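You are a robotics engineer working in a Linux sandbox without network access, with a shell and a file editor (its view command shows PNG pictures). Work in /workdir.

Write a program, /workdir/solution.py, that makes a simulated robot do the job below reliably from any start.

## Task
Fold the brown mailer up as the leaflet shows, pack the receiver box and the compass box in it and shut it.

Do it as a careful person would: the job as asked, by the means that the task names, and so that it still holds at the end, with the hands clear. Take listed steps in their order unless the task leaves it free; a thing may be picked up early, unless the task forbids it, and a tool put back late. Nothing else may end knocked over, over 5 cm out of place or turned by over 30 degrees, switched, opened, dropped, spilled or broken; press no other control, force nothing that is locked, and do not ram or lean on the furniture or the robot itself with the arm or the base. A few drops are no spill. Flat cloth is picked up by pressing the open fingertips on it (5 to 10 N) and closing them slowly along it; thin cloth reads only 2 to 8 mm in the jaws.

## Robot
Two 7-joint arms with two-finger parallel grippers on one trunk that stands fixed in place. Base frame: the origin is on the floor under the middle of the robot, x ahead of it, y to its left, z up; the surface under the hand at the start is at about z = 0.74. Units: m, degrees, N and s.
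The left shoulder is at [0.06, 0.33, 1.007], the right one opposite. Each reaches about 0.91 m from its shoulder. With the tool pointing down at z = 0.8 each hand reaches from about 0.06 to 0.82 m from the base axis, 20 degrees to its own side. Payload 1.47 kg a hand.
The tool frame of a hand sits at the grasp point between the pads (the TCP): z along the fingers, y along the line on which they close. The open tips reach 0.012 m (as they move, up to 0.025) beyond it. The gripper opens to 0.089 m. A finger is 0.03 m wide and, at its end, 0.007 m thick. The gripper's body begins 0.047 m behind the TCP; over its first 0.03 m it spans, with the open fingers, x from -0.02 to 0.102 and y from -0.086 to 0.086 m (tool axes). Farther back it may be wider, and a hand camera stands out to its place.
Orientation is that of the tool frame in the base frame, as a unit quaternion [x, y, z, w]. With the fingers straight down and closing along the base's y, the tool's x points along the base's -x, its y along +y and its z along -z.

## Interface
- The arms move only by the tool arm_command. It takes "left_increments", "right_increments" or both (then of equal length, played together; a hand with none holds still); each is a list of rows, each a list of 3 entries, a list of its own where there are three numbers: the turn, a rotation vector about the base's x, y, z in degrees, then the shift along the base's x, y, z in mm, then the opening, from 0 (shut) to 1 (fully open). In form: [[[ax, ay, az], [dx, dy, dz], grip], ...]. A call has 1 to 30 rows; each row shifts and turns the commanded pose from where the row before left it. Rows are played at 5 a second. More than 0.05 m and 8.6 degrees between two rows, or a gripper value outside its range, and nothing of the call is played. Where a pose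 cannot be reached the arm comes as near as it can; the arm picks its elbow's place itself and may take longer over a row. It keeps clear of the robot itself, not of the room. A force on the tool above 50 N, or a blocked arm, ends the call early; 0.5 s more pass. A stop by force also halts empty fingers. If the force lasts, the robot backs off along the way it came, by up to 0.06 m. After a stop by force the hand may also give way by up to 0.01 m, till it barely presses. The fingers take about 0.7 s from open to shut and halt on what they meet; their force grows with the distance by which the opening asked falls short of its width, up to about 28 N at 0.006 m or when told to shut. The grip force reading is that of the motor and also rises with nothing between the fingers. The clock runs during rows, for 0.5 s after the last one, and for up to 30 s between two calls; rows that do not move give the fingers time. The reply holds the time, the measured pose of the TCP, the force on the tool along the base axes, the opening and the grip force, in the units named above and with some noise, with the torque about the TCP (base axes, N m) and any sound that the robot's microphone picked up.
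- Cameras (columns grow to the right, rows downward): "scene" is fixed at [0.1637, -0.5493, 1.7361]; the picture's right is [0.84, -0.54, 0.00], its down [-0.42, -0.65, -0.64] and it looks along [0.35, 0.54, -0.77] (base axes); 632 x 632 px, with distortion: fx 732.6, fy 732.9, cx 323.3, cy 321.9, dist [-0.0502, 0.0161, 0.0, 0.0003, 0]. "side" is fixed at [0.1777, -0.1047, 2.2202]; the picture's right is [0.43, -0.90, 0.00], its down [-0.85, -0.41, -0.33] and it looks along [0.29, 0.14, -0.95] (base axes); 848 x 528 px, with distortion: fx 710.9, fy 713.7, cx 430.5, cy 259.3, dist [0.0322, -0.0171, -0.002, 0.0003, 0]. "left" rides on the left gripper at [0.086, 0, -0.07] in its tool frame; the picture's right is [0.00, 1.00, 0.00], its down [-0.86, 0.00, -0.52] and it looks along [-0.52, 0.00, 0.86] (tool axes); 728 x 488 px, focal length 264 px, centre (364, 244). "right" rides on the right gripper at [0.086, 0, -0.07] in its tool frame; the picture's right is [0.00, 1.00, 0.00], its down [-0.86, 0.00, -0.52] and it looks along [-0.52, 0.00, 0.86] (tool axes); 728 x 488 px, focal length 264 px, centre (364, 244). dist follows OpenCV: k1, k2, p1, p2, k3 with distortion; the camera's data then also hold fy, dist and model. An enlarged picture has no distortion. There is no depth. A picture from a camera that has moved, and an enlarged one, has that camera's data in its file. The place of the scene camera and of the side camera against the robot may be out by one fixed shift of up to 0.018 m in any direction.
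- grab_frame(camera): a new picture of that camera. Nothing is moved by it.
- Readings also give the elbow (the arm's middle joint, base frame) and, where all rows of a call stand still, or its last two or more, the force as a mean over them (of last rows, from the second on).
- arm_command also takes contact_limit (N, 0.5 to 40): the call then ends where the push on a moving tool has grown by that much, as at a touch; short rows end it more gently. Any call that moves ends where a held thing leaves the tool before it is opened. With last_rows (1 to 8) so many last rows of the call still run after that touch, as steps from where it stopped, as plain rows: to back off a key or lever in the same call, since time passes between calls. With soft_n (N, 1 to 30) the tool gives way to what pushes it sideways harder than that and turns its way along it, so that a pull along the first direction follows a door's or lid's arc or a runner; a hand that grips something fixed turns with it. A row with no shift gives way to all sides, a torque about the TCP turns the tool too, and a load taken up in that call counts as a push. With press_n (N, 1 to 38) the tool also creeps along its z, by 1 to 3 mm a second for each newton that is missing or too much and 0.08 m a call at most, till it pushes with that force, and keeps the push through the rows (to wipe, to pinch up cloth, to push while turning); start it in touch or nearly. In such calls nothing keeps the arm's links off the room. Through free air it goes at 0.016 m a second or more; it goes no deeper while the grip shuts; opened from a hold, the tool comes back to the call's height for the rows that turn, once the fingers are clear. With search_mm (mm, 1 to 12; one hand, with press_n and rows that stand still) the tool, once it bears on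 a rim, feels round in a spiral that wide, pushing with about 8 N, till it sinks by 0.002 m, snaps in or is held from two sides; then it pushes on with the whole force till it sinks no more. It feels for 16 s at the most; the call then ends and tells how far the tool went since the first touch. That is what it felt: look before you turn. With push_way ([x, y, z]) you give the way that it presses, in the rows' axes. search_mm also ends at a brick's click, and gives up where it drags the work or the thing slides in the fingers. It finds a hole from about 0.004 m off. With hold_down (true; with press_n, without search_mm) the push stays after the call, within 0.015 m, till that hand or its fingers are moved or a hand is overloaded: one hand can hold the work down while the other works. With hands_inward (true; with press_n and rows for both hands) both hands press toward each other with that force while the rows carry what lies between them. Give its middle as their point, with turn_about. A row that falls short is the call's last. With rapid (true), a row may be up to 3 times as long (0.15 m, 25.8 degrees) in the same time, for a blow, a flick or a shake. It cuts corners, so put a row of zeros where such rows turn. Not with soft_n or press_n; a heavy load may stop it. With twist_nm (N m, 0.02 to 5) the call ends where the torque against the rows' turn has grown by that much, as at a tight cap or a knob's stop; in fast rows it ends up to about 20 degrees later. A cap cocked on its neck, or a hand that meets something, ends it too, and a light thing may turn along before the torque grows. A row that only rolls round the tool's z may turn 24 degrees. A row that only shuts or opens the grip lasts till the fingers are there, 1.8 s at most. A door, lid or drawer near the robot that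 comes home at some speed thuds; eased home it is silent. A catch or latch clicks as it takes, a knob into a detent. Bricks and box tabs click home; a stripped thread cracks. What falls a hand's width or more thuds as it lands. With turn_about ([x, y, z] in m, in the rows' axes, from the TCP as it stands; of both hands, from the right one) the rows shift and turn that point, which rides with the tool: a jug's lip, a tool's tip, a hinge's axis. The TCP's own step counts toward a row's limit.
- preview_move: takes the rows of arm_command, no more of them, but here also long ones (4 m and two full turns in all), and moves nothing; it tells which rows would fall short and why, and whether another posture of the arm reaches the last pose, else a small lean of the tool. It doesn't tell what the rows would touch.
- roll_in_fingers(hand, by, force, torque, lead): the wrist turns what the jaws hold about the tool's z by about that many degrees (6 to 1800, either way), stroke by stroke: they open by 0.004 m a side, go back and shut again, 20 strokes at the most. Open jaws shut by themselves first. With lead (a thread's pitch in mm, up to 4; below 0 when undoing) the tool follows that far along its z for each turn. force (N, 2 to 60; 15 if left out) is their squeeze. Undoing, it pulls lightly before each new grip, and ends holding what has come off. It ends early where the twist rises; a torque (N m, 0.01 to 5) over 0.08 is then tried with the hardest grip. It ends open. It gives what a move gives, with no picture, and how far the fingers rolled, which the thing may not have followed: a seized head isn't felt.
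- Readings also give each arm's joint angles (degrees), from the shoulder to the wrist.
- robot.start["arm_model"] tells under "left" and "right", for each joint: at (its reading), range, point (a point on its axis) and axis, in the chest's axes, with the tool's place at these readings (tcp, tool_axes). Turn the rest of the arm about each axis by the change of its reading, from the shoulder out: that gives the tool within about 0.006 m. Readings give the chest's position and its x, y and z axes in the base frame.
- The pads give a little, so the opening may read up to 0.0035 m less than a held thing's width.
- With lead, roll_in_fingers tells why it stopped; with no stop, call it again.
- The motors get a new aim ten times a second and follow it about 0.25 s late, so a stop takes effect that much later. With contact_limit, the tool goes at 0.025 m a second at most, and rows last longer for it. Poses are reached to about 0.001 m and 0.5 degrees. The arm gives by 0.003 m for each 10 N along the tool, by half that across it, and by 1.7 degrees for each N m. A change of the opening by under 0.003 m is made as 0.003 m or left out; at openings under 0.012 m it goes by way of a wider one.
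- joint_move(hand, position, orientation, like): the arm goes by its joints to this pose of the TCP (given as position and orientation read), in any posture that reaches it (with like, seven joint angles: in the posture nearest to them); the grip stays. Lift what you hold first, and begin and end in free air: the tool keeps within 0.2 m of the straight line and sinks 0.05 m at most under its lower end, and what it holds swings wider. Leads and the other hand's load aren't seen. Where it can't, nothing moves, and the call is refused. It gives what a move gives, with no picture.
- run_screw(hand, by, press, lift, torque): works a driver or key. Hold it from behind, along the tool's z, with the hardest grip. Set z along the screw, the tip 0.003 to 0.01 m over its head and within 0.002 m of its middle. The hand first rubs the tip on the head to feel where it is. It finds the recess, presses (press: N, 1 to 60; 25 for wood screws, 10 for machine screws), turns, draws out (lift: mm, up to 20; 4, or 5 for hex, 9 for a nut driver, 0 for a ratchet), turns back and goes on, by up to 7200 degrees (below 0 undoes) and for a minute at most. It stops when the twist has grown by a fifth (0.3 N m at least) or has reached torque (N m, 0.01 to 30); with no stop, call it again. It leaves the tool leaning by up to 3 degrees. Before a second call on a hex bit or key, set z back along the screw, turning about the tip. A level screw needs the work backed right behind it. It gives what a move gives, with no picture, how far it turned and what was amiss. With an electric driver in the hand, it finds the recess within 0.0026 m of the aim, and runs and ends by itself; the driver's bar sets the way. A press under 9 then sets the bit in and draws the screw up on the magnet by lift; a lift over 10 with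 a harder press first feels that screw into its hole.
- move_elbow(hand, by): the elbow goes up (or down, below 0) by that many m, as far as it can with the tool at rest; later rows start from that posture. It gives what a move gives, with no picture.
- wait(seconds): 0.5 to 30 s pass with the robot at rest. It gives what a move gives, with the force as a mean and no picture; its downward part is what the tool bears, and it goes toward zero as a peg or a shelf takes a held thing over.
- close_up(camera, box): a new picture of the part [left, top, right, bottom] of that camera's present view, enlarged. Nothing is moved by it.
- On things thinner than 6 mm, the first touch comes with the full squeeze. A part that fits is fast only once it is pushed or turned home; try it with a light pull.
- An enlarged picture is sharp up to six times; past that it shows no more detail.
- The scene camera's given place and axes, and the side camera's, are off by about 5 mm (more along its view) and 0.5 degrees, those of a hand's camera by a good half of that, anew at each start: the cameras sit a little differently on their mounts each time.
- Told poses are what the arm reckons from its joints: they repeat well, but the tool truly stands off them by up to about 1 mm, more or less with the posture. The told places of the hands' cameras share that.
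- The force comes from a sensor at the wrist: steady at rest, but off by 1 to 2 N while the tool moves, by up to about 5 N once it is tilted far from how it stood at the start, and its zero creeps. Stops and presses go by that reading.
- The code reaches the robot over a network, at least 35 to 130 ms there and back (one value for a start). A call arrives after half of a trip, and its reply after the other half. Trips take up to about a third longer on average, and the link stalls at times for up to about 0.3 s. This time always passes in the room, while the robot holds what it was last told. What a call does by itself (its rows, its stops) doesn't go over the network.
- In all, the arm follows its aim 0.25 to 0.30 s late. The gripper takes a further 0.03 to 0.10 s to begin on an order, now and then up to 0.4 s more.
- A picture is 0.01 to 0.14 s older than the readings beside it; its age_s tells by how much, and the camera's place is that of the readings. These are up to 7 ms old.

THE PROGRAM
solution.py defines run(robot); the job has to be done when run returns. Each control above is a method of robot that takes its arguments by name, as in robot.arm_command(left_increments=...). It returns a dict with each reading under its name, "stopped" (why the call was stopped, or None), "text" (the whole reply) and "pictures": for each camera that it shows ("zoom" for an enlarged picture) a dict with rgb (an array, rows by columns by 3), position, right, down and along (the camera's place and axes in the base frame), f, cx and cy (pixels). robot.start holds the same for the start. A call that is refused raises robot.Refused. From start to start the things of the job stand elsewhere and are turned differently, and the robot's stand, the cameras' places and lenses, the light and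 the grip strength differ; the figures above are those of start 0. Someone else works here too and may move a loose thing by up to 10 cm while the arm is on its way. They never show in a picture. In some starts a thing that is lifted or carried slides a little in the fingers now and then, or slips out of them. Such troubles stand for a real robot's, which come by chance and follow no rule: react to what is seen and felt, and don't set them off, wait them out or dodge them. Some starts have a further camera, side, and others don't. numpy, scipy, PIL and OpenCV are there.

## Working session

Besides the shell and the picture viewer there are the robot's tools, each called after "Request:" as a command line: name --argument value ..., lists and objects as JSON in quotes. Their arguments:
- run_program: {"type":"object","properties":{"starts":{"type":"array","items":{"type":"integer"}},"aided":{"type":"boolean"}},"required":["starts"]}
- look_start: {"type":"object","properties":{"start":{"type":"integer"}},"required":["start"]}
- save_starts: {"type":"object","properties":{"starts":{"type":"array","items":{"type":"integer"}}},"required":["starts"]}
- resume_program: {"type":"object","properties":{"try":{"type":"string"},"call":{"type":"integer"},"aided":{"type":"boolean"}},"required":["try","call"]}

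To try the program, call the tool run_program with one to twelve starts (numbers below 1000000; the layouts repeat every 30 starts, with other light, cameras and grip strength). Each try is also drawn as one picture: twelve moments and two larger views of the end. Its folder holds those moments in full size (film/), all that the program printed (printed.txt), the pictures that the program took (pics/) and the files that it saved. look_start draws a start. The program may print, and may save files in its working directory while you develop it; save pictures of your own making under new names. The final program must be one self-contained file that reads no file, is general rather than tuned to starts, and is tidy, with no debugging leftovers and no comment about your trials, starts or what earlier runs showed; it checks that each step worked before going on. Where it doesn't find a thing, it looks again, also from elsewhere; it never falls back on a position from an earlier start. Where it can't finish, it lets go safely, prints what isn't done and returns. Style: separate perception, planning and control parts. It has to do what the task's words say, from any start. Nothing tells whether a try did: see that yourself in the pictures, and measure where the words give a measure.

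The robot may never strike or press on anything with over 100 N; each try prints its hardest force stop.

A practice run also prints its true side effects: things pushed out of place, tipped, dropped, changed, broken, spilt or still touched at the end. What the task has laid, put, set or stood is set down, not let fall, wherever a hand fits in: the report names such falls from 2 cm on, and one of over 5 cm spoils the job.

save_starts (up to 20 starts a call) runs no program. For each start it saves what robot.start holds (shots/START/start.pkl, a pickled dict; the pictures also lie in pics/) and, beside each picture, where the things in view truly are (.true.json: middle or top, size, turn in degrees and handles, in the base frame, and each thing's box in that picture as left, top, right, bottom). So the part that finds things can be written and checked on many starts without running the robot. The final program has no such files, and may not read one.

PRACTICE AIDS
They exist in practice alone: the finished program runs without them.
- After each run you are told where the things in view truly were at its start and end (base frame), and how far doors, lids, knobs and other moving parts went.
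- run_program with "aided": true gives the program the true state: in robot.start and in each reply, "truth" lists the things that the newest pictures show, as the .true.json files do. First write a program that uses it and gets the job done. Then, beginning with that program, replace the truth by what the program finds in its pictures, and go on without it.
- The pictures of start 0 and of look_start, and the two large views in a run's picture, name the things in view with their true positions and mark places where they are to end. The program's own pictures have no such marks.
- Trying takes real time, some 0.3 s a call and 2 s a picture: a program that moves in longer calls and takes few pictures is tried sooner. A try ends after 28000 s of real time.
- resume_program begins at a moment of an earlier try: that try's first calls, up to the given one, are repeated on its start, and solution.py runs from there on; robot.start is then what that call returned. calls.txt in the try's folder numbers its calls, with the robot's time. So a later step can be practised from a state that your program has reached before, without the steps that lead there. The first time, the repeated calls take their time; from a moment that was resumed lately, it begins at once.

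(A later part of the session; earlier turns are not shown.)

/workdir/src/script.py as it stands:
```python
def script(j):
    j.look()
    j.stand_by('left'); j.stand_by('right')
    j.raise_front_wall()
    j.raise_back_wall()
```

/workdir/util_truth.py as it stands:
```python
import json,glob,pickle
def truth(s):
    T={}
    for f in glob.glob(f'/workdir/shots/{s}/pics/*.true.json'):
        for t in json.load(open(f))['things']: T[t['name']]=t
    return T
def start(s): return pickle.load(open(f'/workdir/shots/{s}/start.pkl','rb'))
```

View /workdir/pics/m.png

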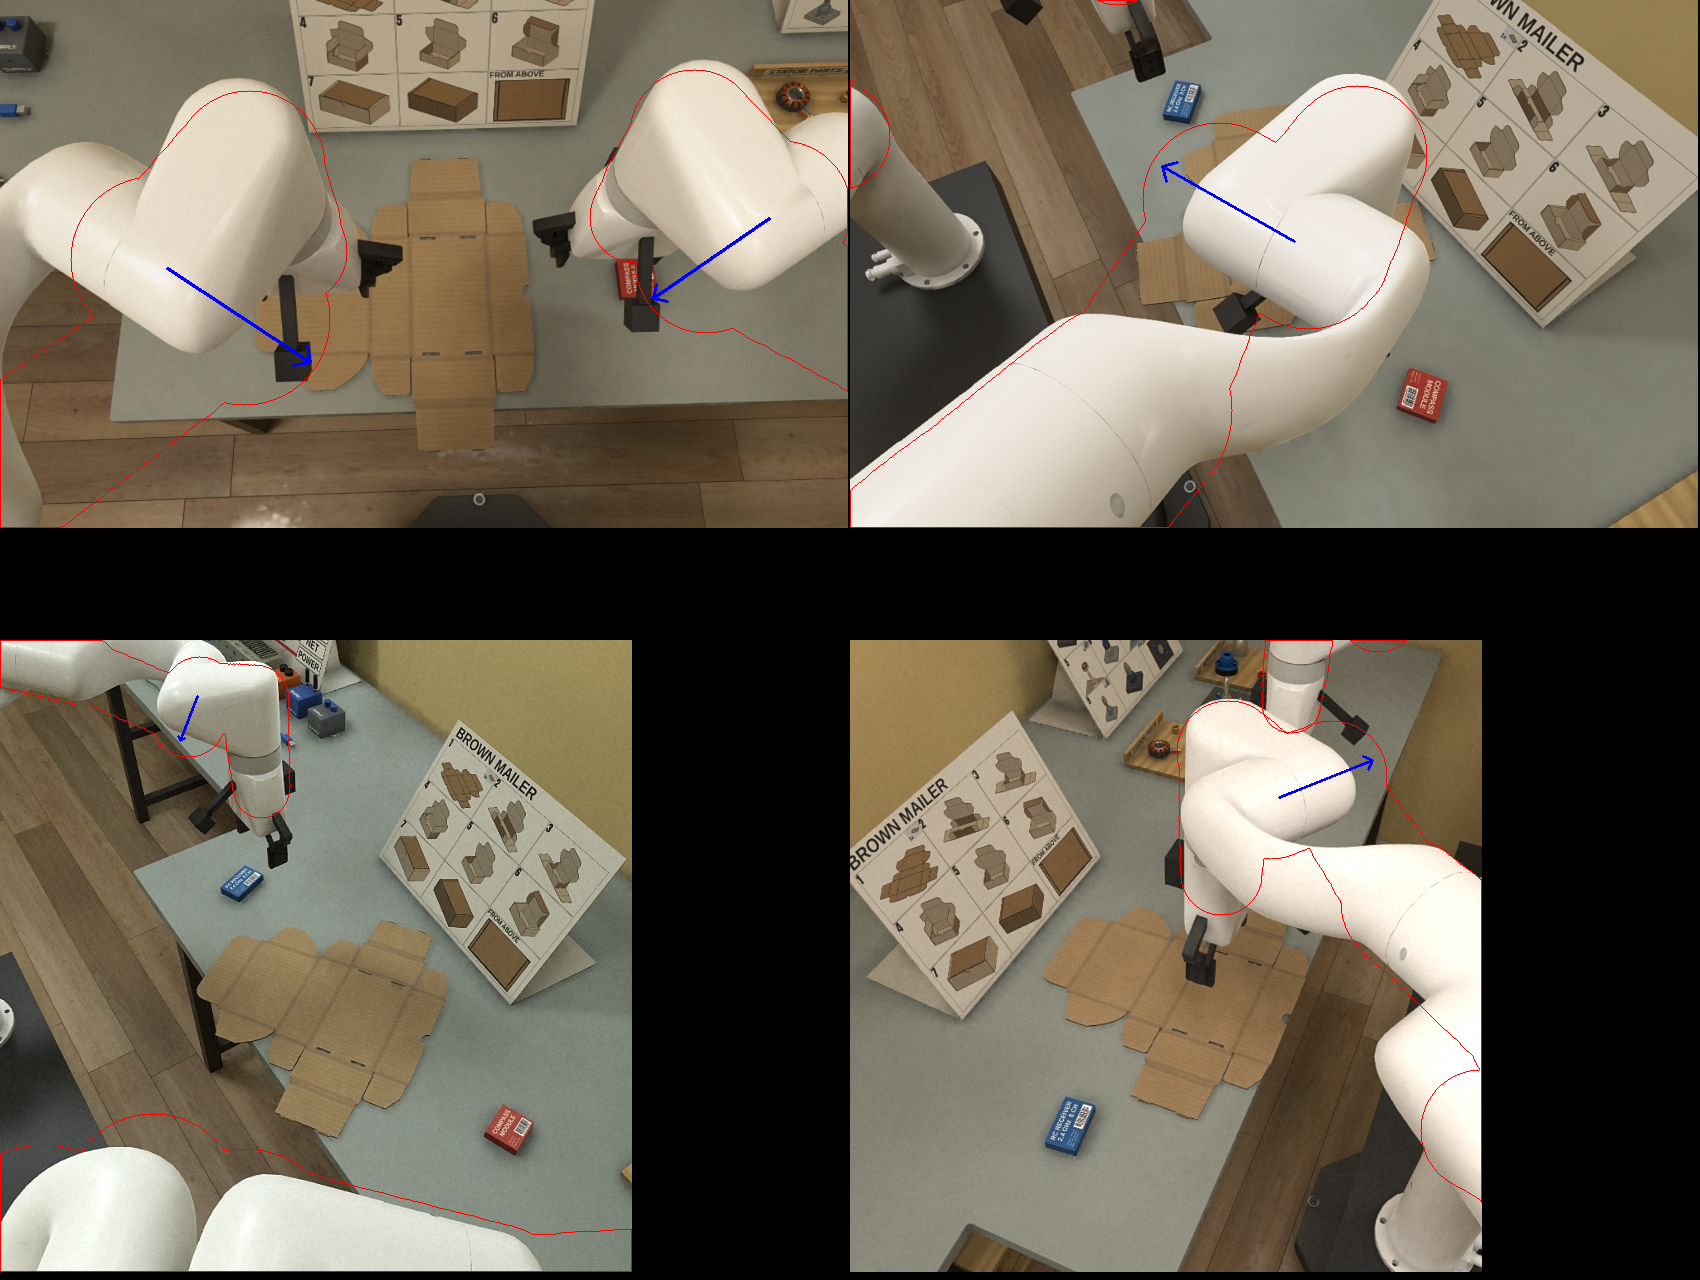

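```bash
cd /workdir; ls; ls src dev; cat b.sh; cat src/a_geometry.py src/c_plan.py
```

```text
__pycache__
b.sh
dev
pics
runs
shots
solution.py
src
start0
util_truth.py
dev:
e1.py
grid.py
kin.py
lib0.py
m.py
ov.py
topv.py

src:
a_geometry.py
c_plan.py
d_control.py
e_job.py
script.py
z_dev.py
#!/bin/bash
# builds a development solution.py from src and the script on stdin
cd /workdir; cat > src/script.py; cat src/a_geometry.py src/b_*.py src/c_plan.py src/d_control.py src/e_job.py src/z_dev.py src/script.py > solution.py 2>/dev/null; python3 -m py_compile solution.py
"""Folds the brown mailer, packs the receiver box and the compass box, and shuts it.

Lengths are in mm, angles in degrees and forces in N. The mailer's own frame lies on the
table under the middle of its base: x along the long side, y toward the lid, z up.
"""
from collections import namedtuple

import cv2
import numpy as np
from scipy.optimize import least_squares
from scipy.spatial.transform import Rotation

# ======================================================================================
# Geometry
# ======================================================================================

X, Y, UP = np.eye(3)
HANDS = ("left", "right")
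SIDE = {"left": -1, "right": 1}
OTHER = {"left": "right", "right": "left"}
TABLE = 740.0
JAW = 88.9

CARD = 3.0
HALF_LENGTH, HALF_WIDTH = 93.2, 56.5
WALL = 59.0
EAR_X, WING_X = 90.0, 82.0
WALL_TOP, INNER_WALL = 6.8, 55.0
LID, TUCK = 109.5, 52.0

Pose = namedtuple("Pose", "p R gap")


class Trouble(Exception):
    """A step has not worked."""


def sin(a):
    return np.sin(np.radians(a))


def cos(a):
    return np.cos(np.radians(a))


def vec(*v):
    return np.array(v, float)


def unit(v):
    return np.asarray(v, float) / np.linalg.norm(v)


def wrap(a, period=360):
    return (a + period / 2) % period - period / 2


def turn(axis, angle):
    return Rotation.from_rotvec(unit(axis) * angle, degrees=True).as_matrix()


def turn_between(R0, R1):
    return Rotation.from_matrix(R1 @ R0.T).as_rotvec(degrees=True)


def steps(a, b, size):
    return np.linspace(a, b, int(np.ceil(abs(b - a) / size)) + 1)


def shifted(pose, by):
    return pose._replace(p=pose.p + by)


def swung(pose, point, axis, angle):
    """The pose turned about the line through point along axis."""
    R = turn(axis, angle)
    return Pose(point + R @ (pose.p - point), R @ pose.R, pose.gap)


def mirrored(pose, side):
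    """A pose planned for the mailer's left side, for the given side."""
    if side < 0:
        return pose
    flip = np.diag([-1.0, 1, 1])
    return Pose(flip @ pose.p, flip @ pose.R @ np.diag([1.0, -1, 1]), pose.gap)


class Place:
    """Where a thing lies on the table and how it is turned."""

    def __init__(self, x, y, yaw):
        self.x, self.y, self.yaw = float(x), float(y), float(yaw)
        self.origin, self.R = vec(x, y, TABLE), turn(UP, yaw)

    def point(self, p):
        return self.origin + np.asarray(p, float) @ self.R.T

    def local(self, p):
        return (np.asarray(p, float) - self.origin) @ self.R

    def pose(self, pose):
        return Pose(self.point(pose.p), self.R @ pose.R, pose.gap)

    def local_pose(self, pose):
        return Pose(self.local(pose.p), self.R.T @ pose.R, pose.gap)

    def moved(self, x, y, yaw=0.0):
        return Place(*self.point((x, y, 0))[:2], self.yaw + yaw)


# ======================================================================================
# Planning: the arms' postures, and the fingers' paths in the mailer's frame
# ======================================================================================

class Kinematics:
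    """One arm's joints."""

    def __init__(self, start, hand):
        model, chest = start["arm_model"][hand], np.array(start["chest position"]) * 1000
        frame = np.array(start["chest axes"]).T
        self.side, self.zero, self.range = SIDE[hand], np.array(model["at"]), np.array(model["range"])
        self.points = np.array(model["point"]) @ frame.T * 1000 + chest
        self.axes = np.array([frame @ unit(a) for a in model["axis"]])
        self.tcp = frame @ np.array(model["tcp"]) * 1000 + chest
        self.tool = Rotation.from_matrix(frame @ np.array(model["tool_axes"]).T).as_matrix()

    def forward(self, q):
        """The tool's place and axes, and a point on each joint's axis with that axis."""
        turns = Rotation.from_rotvec(self.axes * np.radians(q - self.zero)[:, None]).as_matrix()
        R, t, points, axes = np.eye(3), np.zeros(3), np.empty((7, 3)), np.empty((7, 3))
        for i in range(7):
            points[i], axes[i] = R @ self.points[i] + t, R @ self.axes[i]
            R = R @ turns[i]
            t = points[i] - R @ self.points[i]
        return R @ self.tcp + t, R @ self.tool, points, axes

    def inverse(self, pose, q, relax=0):
        """Joint angles near q for the pose, or None. The first relax steps untwist the arm."""
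        q = np.array(q, float)
        for step in range(relax + 15):
            p, R, points, axes = self.forward(q)
            error = np.r_[(pose.p - p) / 300, np.radians(turn_between(R, pose.R))]
            if step >= relax and np.linalg.norm(error) < 1e-3:
                return q
            J = np.vstack([np.cross(axes, p - points).T / 300, axes.T])
            inverse = J.T @ np.linalg.inv(J @ J.T + 1e-4 * np.eye(6))
            dq = inverse @ error
            if step < relax:
                dq -= (np.eye(7) - inverse @ J) @ np.radians(q * vec(0, 0, 0.3, 0, 0.09, 0, 0.03))
            dq *= min(1, 0.4 / np.abs(dq).max())
            q = np.clip(q + np.degrees(dq), self.range[:, 0] + 2, self.range[:, 1] - 2)
        return None

    def strain(self, q):
        margin = np.minimum(q - self.range[:, 0], self.range[:, 1] - q)
        return abs(q[2]) + 0.3 * abs(q[4]) + 0.2 * abs(q[6]) + 4 * np.maximum(0, 25 - margin).sum()

    def posture(self, poses):
        """(strain, joint angles) of the easiest posture from which all the poses can be followed."""
        away = poses[0].p - self.points[0]
        bearing = np.degrees(np.arctan2(away[1], away[0])) * self.side
        best = np.inf, None
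        for wrist in (0, -80, 80):
            for roll in (0, -120, 120):
                first = q = self.inverse(poses[0], (bearing, 20, 0, 80, wrist, 60, roll), relax=25)
                worst = 0
                for pose in poses:
                    q = None if q is None else self.inverse(pose, q)
                    worst = np.inf if q is None else max(worst, self.strain(q))
                if worst < best[0]:
                    best = worst, first
        return best


def tip_depth(gap):
    """How far the fingertips reach beyond the TCP at this opening."""
    return np.sqrt(55 ** 2 - (gap / 2 - 9) ** 2) - 30.2


def aimed(wrist, camera):
    """Tool axes for the directions from the fingertips to the wrist and to the camera's side."""
    z = -unit(wrist)
    x = unit(camera - z * (camera @ z))
    return np.column_stack([x, np.cross(z, x), z])


def leaning(toward, angle):
    return UP * cos(angle) + unit(toward) * sin(angle)


def tips_at(point, R, gap=0.0, offset=(0, 0, 0)):
    """The pose that puts the middle of the fingertips, plus an offset in tool axes, at the point."""
    return Pose(point - R @ (vec(0, 0, tip_depth(gap)) + offset), R, gap)


def touching(point, normal, R):
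    """The pose in which the shut fingertips, pushing along normal, touch a plane at the point."""
    corners = np.array([(x, y, -4) for x in (-12, 12) for y in (-6.5, 6.5)])
    n = R.T @ normal
    reach = corners @ n
    weights = np.exp((reach - reach.max()) / 2)
    corner = weights @ corners / weights.sum()
    return tips_at(point, R, 0.0, corner + n * (reach.max() - corner @ n + 4 * np.hypot(n[0], n[2])))


def flap_axes(outward, angle):
    """Along a flap that is raised by angle, and the way it goes on."""
    return outward * cos(angle) + UP * sin(angle), UP * cos(angle) - outward * sin(angle)


def edge_lift(angle, radius, camera):
    """The fingers' flat side, leaning over the front wall's edge, carries that edge up by friction."""
    R = aimed(leaning(Y, 6), camera)
    along, ahead = flap_axes(-Y, angle)
    edge = vec(0, -HALF_WIDTH, CARD / 2) + along * radius - ahead * CARD / 2
    return tips_at(edge, R, 0.0, (0, 6.5 * np.sign(R[:, 1] @ Y), 0))


def flap_push(hinge, outward, length, angle, lean, depth):
    """The fingers' narrow side pushes a flap up: first on its edge, then on its face."""
    R = aimed(leaning(outward, lean), outward)
    along, ahead = flap_axes(outward, angle)
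    if angle < 90 - lean:
        pose = tips_at(hinge + along * length - ahead * CARD / 2, R, 0.0, (-16, 0, -4 - depth))
    else:
        pose = tips_at(hinge + along * (length - depth) - ahead * (4 + CARD / 2), R, 0.0, (-12, 0, -4))
    floor = touching(UP, -UP, R).p[2]
    return shifted(pose, UP * max(0, floor - pose.p[2]))


def front_wall_push(angle):
    return flap_push(vec(0, -HALF_WIDTH, CARD / 2), -Y, WALL, angle,
                     np.interp(angle, (20, 60), (22, 30)), np.interp(angle, (20, 40, 90, 120), (6, 20, 20, 12)))


def front_wall_pinch(x, lean, angle=90, gap=0.0):
    """The jaws astride the front wall, from the left; the wall stands at angle."""
    pose = tips_at(vec(x, -HALF_WIDTH, 30), aimed(leaning(-X, lean), X))._replace(gap=gap)
    return swung(pose, vec(0, -HALF_WIDTH, CARD / 2), X, 90 - angle)


def base_press(x, y):
    """Shut fingertips on the card, the hand leaning off to the left and the front."""
    return touching(vec(x, y, CARD), -UP, aimed(leaning(-X, 35) - Y * 0.2, -Y))


def lid_push(angle, overlap=25):
    """The fingers lie under the lid's left wing and swing the lid and the back wall forward."""
    along, ahead = flap_axes(Y, angle)
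    wrist = leaning(-X, 60)
    crossing = vec(-128, HALF_WIDTH, CARD / 2) + along * 126.5 - ahead * 20
    pose = tips_at(crossing - wrist * 25 / sin(60), aimed(wrist, UP))
    floor = touching(UP * 2, -UP, pose.R).p[2]
    return shifted(pose, UP * max(0, floor - pose.p[2]) + X * (overlap - 25))


def ear_push(end, angle, wall):
    """The fingertips fold in the left ear of the front wall (end -1) or the back wall (end 1)."""
    rise, inward = flap_axes(end * Y, wall)
    along, ahead = -X * cos(angle) + inward * sin(angle), X * sin(angle) + inward * cos(angle)
    R = aimed(leaning(-X, 50) - Y * (0.15 if end > 0 else 0), -Y)
    point = vec(-EAR_X, end * HALF_WIDTH, CARD / 2) + rise * 26 + along * 40 - ahead * CARD / 2
    return touching(point, ahead, R)


def side_wall_lift(angle):
    """The right-hand finger's back lies under the left side wall's end and raises it."""
    along, ahead = flap_axes(-X, angle)
    lean, reach = np.interp(angle, (45, 90), (45, 30)), WALL + WALL_TOP + INNER_WALL
    R, gap = aimed(leaning(-X, lean), -Y), 14.0
    inward = np.sign(R[:, 1] @ X)
    depth = np.interp(angle, (20, 45), (15, 18))
    hinge = vec(-HALF_LENGTH, -28, CARD / 2) - ahead * CARD / 2
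    if angle < 90 - lean:
        pose = tips_at(hinge + along * reach, R, gap, (0, inward * (gap / 2 + 10), -depth))
    else:
        pose = tips_at(hinge + along * (reach - depth), R, gap, (0, inward * (gap / 2 + 6.5), 0))
    floor = tips_at(UP * 2, R, gap, (0, -inward * (gap / 2 + 6.5), 0)).p[2]
    return shifted(pose, UP * max(0, floor - pose.p[2]))


def side_wall_roll(angle):
    """One finger rolls the left inner wall over by angle while the other backs the outer wall."""
    fold = vec(-HALF_LENGTH, -28, CARD / 2 + WALL)
    top = min(angle, 90)
    hinge = fold + (UP * cos(top) + X * sin(top)) * WALL_TOP
    along, ahead = UP * cos(angle) + X * sin(angle), X * cos(angle) - UP * sin(angle)
    contact = hinge + along * np.interp(angle, (0, 90, 180), (37, 35, 38)) - ahead * CARD / 2
    lean = np.interp(angle, (0, 90, 150), (30, 20, 0))
    R = aimed(leaning(-X, lean), -Y)
    inward = np.sign(R[:, 1] @ X)
    edge = np.interp(angle, (60, 80), (6.5, 0))
    back = -HALF_LENGTH - np.interp(angle, (80, 110), (10, CARD / 2))
    gap = max(14.0 if angle < 90 else 0.0, (contact[0] - back) / cos(lean) - edge)
    return tips_at(contact, R, gap, (0, inward * (gap / 2 + edge), 0))
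```

```bash
cd /workdir; cat src/d_control.py src/e_job.py src/z_dev.py; cat dev/ov.py dev/m.py; ls runs
```

```text
# ======================================================================================
# Control
# ======================================================================================

class Arms:
    """Moves the hands through poses in the base frame and keeps the newest readings."""

    def __init__(self, robot):
        self.robot, self.reading = robot, robot.start
        self.aim = {hand: self.pose(hand) for hand in HANDS}
        self.model = {hand: Kinematics(robot.start, hand) for hand in HANDS}

    def pose(self, hand):
        r = self.reading
        return Pose(np.array(r[hand + "_position"]) * 1000,
                    Rotation.from_quat(r[hand + "_orientation"]).as_matrix(), r[hand + "_opening"] * 1000)

    def force(self, hand):
        return np.array(self.reading[hand + "_force"])

    def joints(self, hand):
        return np.array(self.reading[hand + "_joint angles"])

    def call(self, name, **arguments):
        try:
            self.reading = getattr(self.robot, name)(**arguments)
        except self.robot.Refused as refusal:
            raise Trouble(f"the robot refused {name}: {refusal}") from None
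        return self.reading

    def resume(self, hand):
        self.aim[hand] = self.pose(hand)._replace(gap=self.aim[hand].gap)

    def rows(self, paths, pace):
        """The paths cut into steps that are played together, none longer than pace."""
        last = dict(self.aim)
        for i in range(max(map(len, paths.values()))):
            goal = {hand: path[min(i, len(path) - 1)] for hand, path in paths.items()}
            turns = {hand: turn_between(last[hand].R, goal[hand].R) for hand in goal}
            count = max(int(np.ceil(max(np.linalg.norm(goal[hand].p - last[hand].p) / pace,
                                        np.linalg.norm(turns[hand]) / min(8, pace), 1e-6))) for hand in goal)
            for t in np.arange(1, count + 1) / count:
                yield {hand: Pose(last[hand].p + t * (goal[hand].p - last[hand].p),
                                  Rotation.from_rotvec(turns[hand] * t, degrees=True).as_matrix() @ last[hand].R,
                                  last[hand].gap + t * (goal[hand].gap - last[hand].gap)) for hand in goal}
            last.update(goal)

    def follow(self, paths, pace=25, settle=0, **options):
        """Plays the paths; tells whether they were played to their end."""
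        rows = list(self.rows(paths, pace))
        rows += rows[-1:] * settle
        for first in range(0, len(rows), 30):
            increments = {hand + "_increments": [] for hand in paths}
            for row in rows[first:first + 30]:
                for hand, pose in row.items():
                    old, self.aim[hand] = self.aim[hand], pose
                    increments[hand + "_increments"].append([
                        turn_between(old.R, pose.R).round(4).tolist(), (pose.p - old.p).round(3).tolist(),
                        float(np.clip(pose.gap / JAW, 0, 1))])
            reply = self.call("arm_command", **increments, **options)
            cut = bool(reply["stopped"]) or "out of reach" in reply["text"]
            if cut or "press_n" in options:
                for hand in paths:
                    self.resume(hand)
            if cut:
                return False
        return True

    def move(self, hand, *poses, **options):
        if not self.follow({hand: poses}, **options):
            raise Trouble(f"the {hand} hand was stopped: {self.reading['stopped'] or 'out of reach'}")

    def shift(self, hand, by, **options):
        self.move(hand, shifted(self.aim[hand], by), **options)

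    def grip(self, hand, gap):
        self.move(hand, self.aim[hand]._replace(gap=gap), settle=2)

    def rest_force(self, hand):
        self.move(hand, self.aim[hand], settle=2)
        return self.force(hand)

    def travel(self, hand, *poses):
        """Goes by the joints to the first pose, in a posture that suits all of them."""
        _, q = self.model[hand].posture(poses)
        if q is None:
            raise Trouble(f"the {hand} arm cannot reach")
        if abs(poses[0].gap - self.aim[hand].gap) > 1:
            self.grip(hand, poses[0].gap)
        self.call("joint_move", hand=hand, position=(poses[0].p / 1000).tolist(),
                  orientation=Rotation.from_matrix(poses[0].R).as_quat().tolist(), like=q.tolist())
        self.resume(hand)

    def hold_down(self, hand, pose, force):
        """Presses down at the pose and stays there while the other hand works."""
        self.move(hand, shifted(pose, UP * 20), shifted(pose, UP * 1.5))
        self.move(hand, self.aim[hand], settle=3, press_n=force, hold_down=True, push_way=[0, 0, -1])


# ======================================================================================
# The job
# ======================================================================================

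class Job:
    def __init__(self, robot):
        self.arms = Arms(robot)
        self.mailer = None

    def at(self, hand, *poses):
        """Poses planned for the left hand in the mailer's frame, for this hand in the base frame."""
        return [self.mailer.pose(mirrored(pose, SIDE[hand])) for pose in poses]

    def easiest(self, hand, choices):
        return min(choices, key=lambda poses: self.arms.model[hand].posture(poses)[0])

    def rise(self, hand, height=170):
        """Straight up, clear of the mailer."""
        self.arms.shift(hand, UP * max(1, TABLE + height - self.arms.aim[hand].p[2]))

    def raise_front_wall(self):
        arms = self.arms
        pusher = "right" if self.mailer.yaw > -95 else "left"
        holder = OTHER[pusher]
        toward = unit(Y - 0.5 * X)
        holds = [touching(vec(0, 15, CARD), -UP, aimed(leaning(toward, 30), turn(UP, a) @ toward)) for a in (0, 90, -90)]
        above, hold = self.easiest(holder, [self.at(holder, shifted(pose, UP * 120), pose) for pose in holds])
        arms.travel(holder, above, hold)
        arms.hold_down(holder, hold, 28)
        log('held', holder)
        self.look()

        camera = min((X, -X), key=lambda c: arms.model[pusher].posture(self.at(pusher, edge_lift(0, WALL, c)))[0])
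        start = shifted(edge_lift(0, WALL + 8, camera), -UP * 0.5)
        arms.travel(pusher, *self.at(pusher, shifted(start, UP * 110), start))
        arms.move(pusher, *self.at(pusher, shifted(start, UP * 10)))
        arms.move(pusher, *self.at(pusher, start, edge_lift(0, WALL - 20, camera)), pace=4)
        log('pushed', pusher)
        arms.move(pusher, *self.at(pusher, *(edge_lift(a, WALL - np.interp(a, (0, 30, 55), (20, 19, 13)), camera) for a in steps(0, 55, 3))), pace=4)
        log('lifted', pusher)
        arms.shift(pusher, self.mailer.R @ vec(0, -45, 0), pace=5)
        log('released', pusher)
        self.rise(pusher, 110)
        path = [front_wall_push(a) for a in steps(20, 138, 4)]
        start = shifted(path[0], -Y * 20)
        arms.travel(pusher, *self.at(pusher, shifted(start, UP * 90), start, *path[::6]))
        arms.move(pusher, *self.at(pusher, start))
        arms.move(pusher, *self.at(pusher, *path), pace=6)
        log('overfolded', pusher)
        arms.move(pusher, *self.at(pusher, *(front_wall_push(a) for a in steps(138, 60, 8))), pace=10)
        log('front up', pusher)
        self.rise(pusher)
        self.rise(holder)

    def stand_by(self, hand):
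        pose = Pose(vec(420, -SIDE[hand] * 380, TABLE + 230), aimed(UP, X), self.arms.aim[hand].gap)
        self.arms.travel(hand, pose)

    def pinch_front_wall(self, hand, x, lean=25):
        arms = self.arms
        pose = front_wall_pinch(x, lean, 83, 50)
        above = shifted(pose, UP * 90)
        arms.travel(hand, *self.at(hand, above, pose))
        arms.move(hand, *self.at(hand, pose), pace=15)
        arms.grip(hand, 0)
        log('pinched', hand)

    def tilt(self, hand, angle):
        """Rolls the pinched mailer so that its side away from this hand comes up."""
        pose = self.arms.aim[hand]
        pivot, = self.at(hand, Pose(vec(-215, 0, 0), np.eye(3), 0))
        axis = self.mailer.R @ Y * SIDE[hand]
        self.arms.move(hand, swung(pose, pivot.p, axis, angle), pace=5)

    def raise_back_wall(self):
        arms, holder, pusher = self.arms, "right", "left"
        self.look()
        self.stand_by(pusher)
        self.pinch_front_wall(holder, -15)
        self.look()
        start = lid_push(10, -25)
        path = [lid_push(a) for a in steps(10, 160, 5)]
        arms.travel(pusher, *self.at(pusher, shifted(start, UP * 90), start, *path[::6]))
        arms.move(pusher, *self.at(pusher, start))
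        self.tilt(holder, 8)
        log('tilted', holder)
        arms.move(pusher, *self.at(pusher, path[0]), pace=8)
        log('under', pusher)
        snap(self, (0, 60, 30), 260)
        self.tilt(holder, -4)
        arms.grip(holder, 40)
        self.rise(holder, 130)
        log('let go', holder)
        hold, = self.at(holder, base_press(-15, -5))
        arms.travel(holder, shifted(hold, UP * 110), hold)
        arms.move(holder, shifted(hold, UP * 40))
        arms.move(holder, shifted(hold, UP * 20), pace=5)
        arms.hold_down(holder, hold, 22)
        log('held', holder, pusher)
        self.look()
        for a0, a1 in ((10, 40), (40, 70), (70, 105), (105, 50)):
            arms.move(pusher, *self.at(pusher, *(lid_push(a) for a in steps(a0, a1, 5))), pace=12)
            log(f'lid {a1}', pusher)
        snap(self, (0, 60, 30), 260)
        self.rise(holder, 110)
        hold, = self.at(holder, base_press(-147, -10))
        arms.move(holder, shifted(hold, UP * 90))
        arms.hold_down(holder, hold, 22)
        self.look()
        for a0, a1 in ((50, 120), (120, 140), (140, 150), (150, 60)):
            arms.move(pusher, *self.at(pusher, *(lid_push(a) for a in steps(a0, a1, 5))), pace=12)
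            log(f'lid {a1}', pusher)
            if a1 == 150: snap(self, (0, 60, 30), 260)
        arms.shift(pusher, self.mailer.R @ vec(-70, 0, 30))
        self.rise(holder)
        log('back up')


from PIL import Image
np.set_printoptions(precision=1, suppress=True, linewidth=200)
DEV = dict(T={}, shots=[], n=0, cams={})
_call = Arms.call
def _call2(self, name, **k):
    r = _call(self, name, **k); DEV['n'] += 1
    for t in r.get('truth') or []: DEV['T'][t['name'].replace('brown mailer ', '')] = t
    for l in r['text'].split('\n'):
        if 'sound' in l or 'heard' in l: print('   SOUND', l)
    if r['stopped']: print('   STOPPED', r['stopped'])
    return r
Arms.call = _call2
def short(n): return ''.join(w[0] for w in n.split()).upper() if ' ' in n else n
def log(tag, *hands):
    j = DEV['job']; a = j.arms; T = DEV['T']; o = f"[{DEV['n']} t{a.reading['time']:.0f}] {tag}"
    m = T.get('brown mailer')
    for h in hands:
        p = a.pose(h); R = j.mailer.R
        o += f" |{h[0]} e{(p.p - a.aim[h].p) @ R} F{a.force(h) @ R} g{p.gap:.1f}"
    ang = ' '.join(f"{short(n)}={t['now']:.0f}" for n, t in sorted(T.items()) if 'now' in t and abs(t['now']) > 1.5)
    d = j.mailer.local(np.array(m['centre']) * 1000) if m and j.mailer else None
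    print(o, '|', ang, '| off', d, f"{m['yaw'] - j.mailer.yaw:.0f} tilt {m['tilt']}" if d is not None else '')
def snap(j, centre, half, cam='scene'):
    r = j.arms.robot; DEV['n'] += 1
    if cam in HANDS:
        im = r.grab_frame(camera=cam)['pictures'][cam]['rgb']
    else:
        if cam not in DEV['cams']: DEV['cams'][cam] = r.grab_frame(camera=cam)['pictures'][cam]; DEV['n'] += 1
        c = DEV['cams'][cam]; d = j.mailer.point(centre) / 1000 - c['position']; z = d @ c['along']
        u = c['cx'] + c['f'] * (d @ c['right']) / z; v = c['cy'] + c['f'] * (d @ c['down']) / z; w = c['f'] * half / 1000 / z
        H, W = c['rgb'].shape[:2]
        im = r.close_up(camera=cam, box=[int(max(0, u - w)), int(max(0, v - w)), int(min(W, u + w)), int(min(H, v + w))])['pictures']['zoom']['rgb']
    DEV['shots'].append(im)
def sheet(cols=3, size=520):
    S = DEV['shots']
    if not S: return
    cols = min(cols, len(S)); W = Image.new('RGB', (size * cols, size * ((len(S) + cols - 1) // cols)))
    for i, im in enumerate(S):
        im = Image.fromarray(im); im.thumbnail((size, size)); W.paste(im, (size * (i % cols), size * (i // cols)))
    W.save('sheet.png')
def true_place():
    T = DEV['T']; m = T['brown mailer']; yaw = m['yaw']
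    return Place(m['centre'][0] * 1000, m['centre'][1] * 1000, yaw)
def _look(self): self.mailer = true_place()
Job.look = _look
def run(robot):
    for t in robot.start.get('truth') or []: DEV['T'][t['name'].replace('brown mailer ', '')] = t
    j = DEV['job'] = Job(robot)
    try:
        script(j)
    except Trouble as e:
        print('TROUBLE', e); log('end', 'left', 'right')
    finally:
        sheet()
import sys; sys.path[:0]=['/workdir','/workdir/dev']
exec(open('/workdir/src/a_geometry.py').read()); exec(open('/workdir/src/c_plan.py').read())
from util_truth import start
from topv import proj
def caps(k,q):
    p,R,P,A=k.forward(q); s=k.side
    sh=P[1]; el=P[3]; wr=P[5]; fl=P[6]
    f=A[4]*np.sign(A[4]@(wr-el)); a6=A[5]*s; a4=A[3]*s
    root=wr-f*342.5
    return [(sh,P[2],62),(P[2],el,58),(el-a4*45,el+a4*45,55),(el,root+f*60,52),(root+f*60,wr-f*150,47),(wr-f*150,wr+a6*45,40),(wr-a6*10,wr+a6*55,48),
      (wr,fl-R[:,2]*97,46),(fl,fl-R[:,2]*97,44),(fl,p-R[:,2]*100,42)],(wr,wr+a6*100)
if __name__=='__main__':
    ims=[]
    for s,cam in ((4,'side'),(13,'side'),(0,'scene'),(5,'scene')):
        st=start(s); c=st['pictures'][cam]; im=c['rgb'].copy()
        for h in HANDS:
            k=Kinematics(st,h); C,ax=caps(k,np.array(st[h+'_joint angles']))
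            m=np.zeros(im.shape[:2],np.uint8)
            for a,b,r in C:
                for t in np.linspace(0,1,20):
                    P=(a+t*(b-a))/1000; z=(P-c['position'])@c['along']
                    if z<.1: continue
                    u,v=proj(c,P); cv2.circle(m,(int(u),int(v)),int(c['f']*r/1000/z),255,-1)
            cv2.drawContours(im,cv2.findContours(m,cv2.RETR_LIST,cv2.CHAIN_APPROX_NONE)[0],-1,(255,0,0),1)
            cv2.arrowedLine(im,*[tuple(int(x) for x in proj(c,P/1000)) for P in ax],(0,0,255),2)
        ims.append(cv2.copyMakeBorder(im,0,max(0,640-im.shape[0]),0,max(0,850-im.shape[1]),0)[:640,:850])
    cv2.imwrite('/workdir/pics/m.png',np.vstack([np.hstack(ims[:2]),np.hstack(ims[2:])])[...,::-1])
import sys,glob
from PIL import Image
# montage of film frames: m.py run idx... 
d=glob.glob(f'/workdir/runs/{int(sys.argv[1]):03d}_*')[0]; fs=sorted(glob.glob(d+'/film/*.png')); ids=[int(a) for a in sys.argv[2:]]
ims=[Image.open(fs[i]) for i in ids]; w,h=ims[0].size; c=min(3,len(ims))
W=Image.new('RGB',(w*c,h*((len(ims)+c-1)//c)))
for i,im in enumerate(ims): W.paste(im,(w*(i%c),h*(i//c)))
W.save('/workdir/pics/m.png'); print([fs[i].split('/')[-1] for i in ids])
003_start0
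004_start4
005_start4
006_start4
007_start4
008_start4
009_start4
010_start4
011_start4
012_start4
013_start4
014_start4
015_start5
016_start5
017_start5
018_start4
019_start4
020_start4
021_start4
022_start5
023_start5
```

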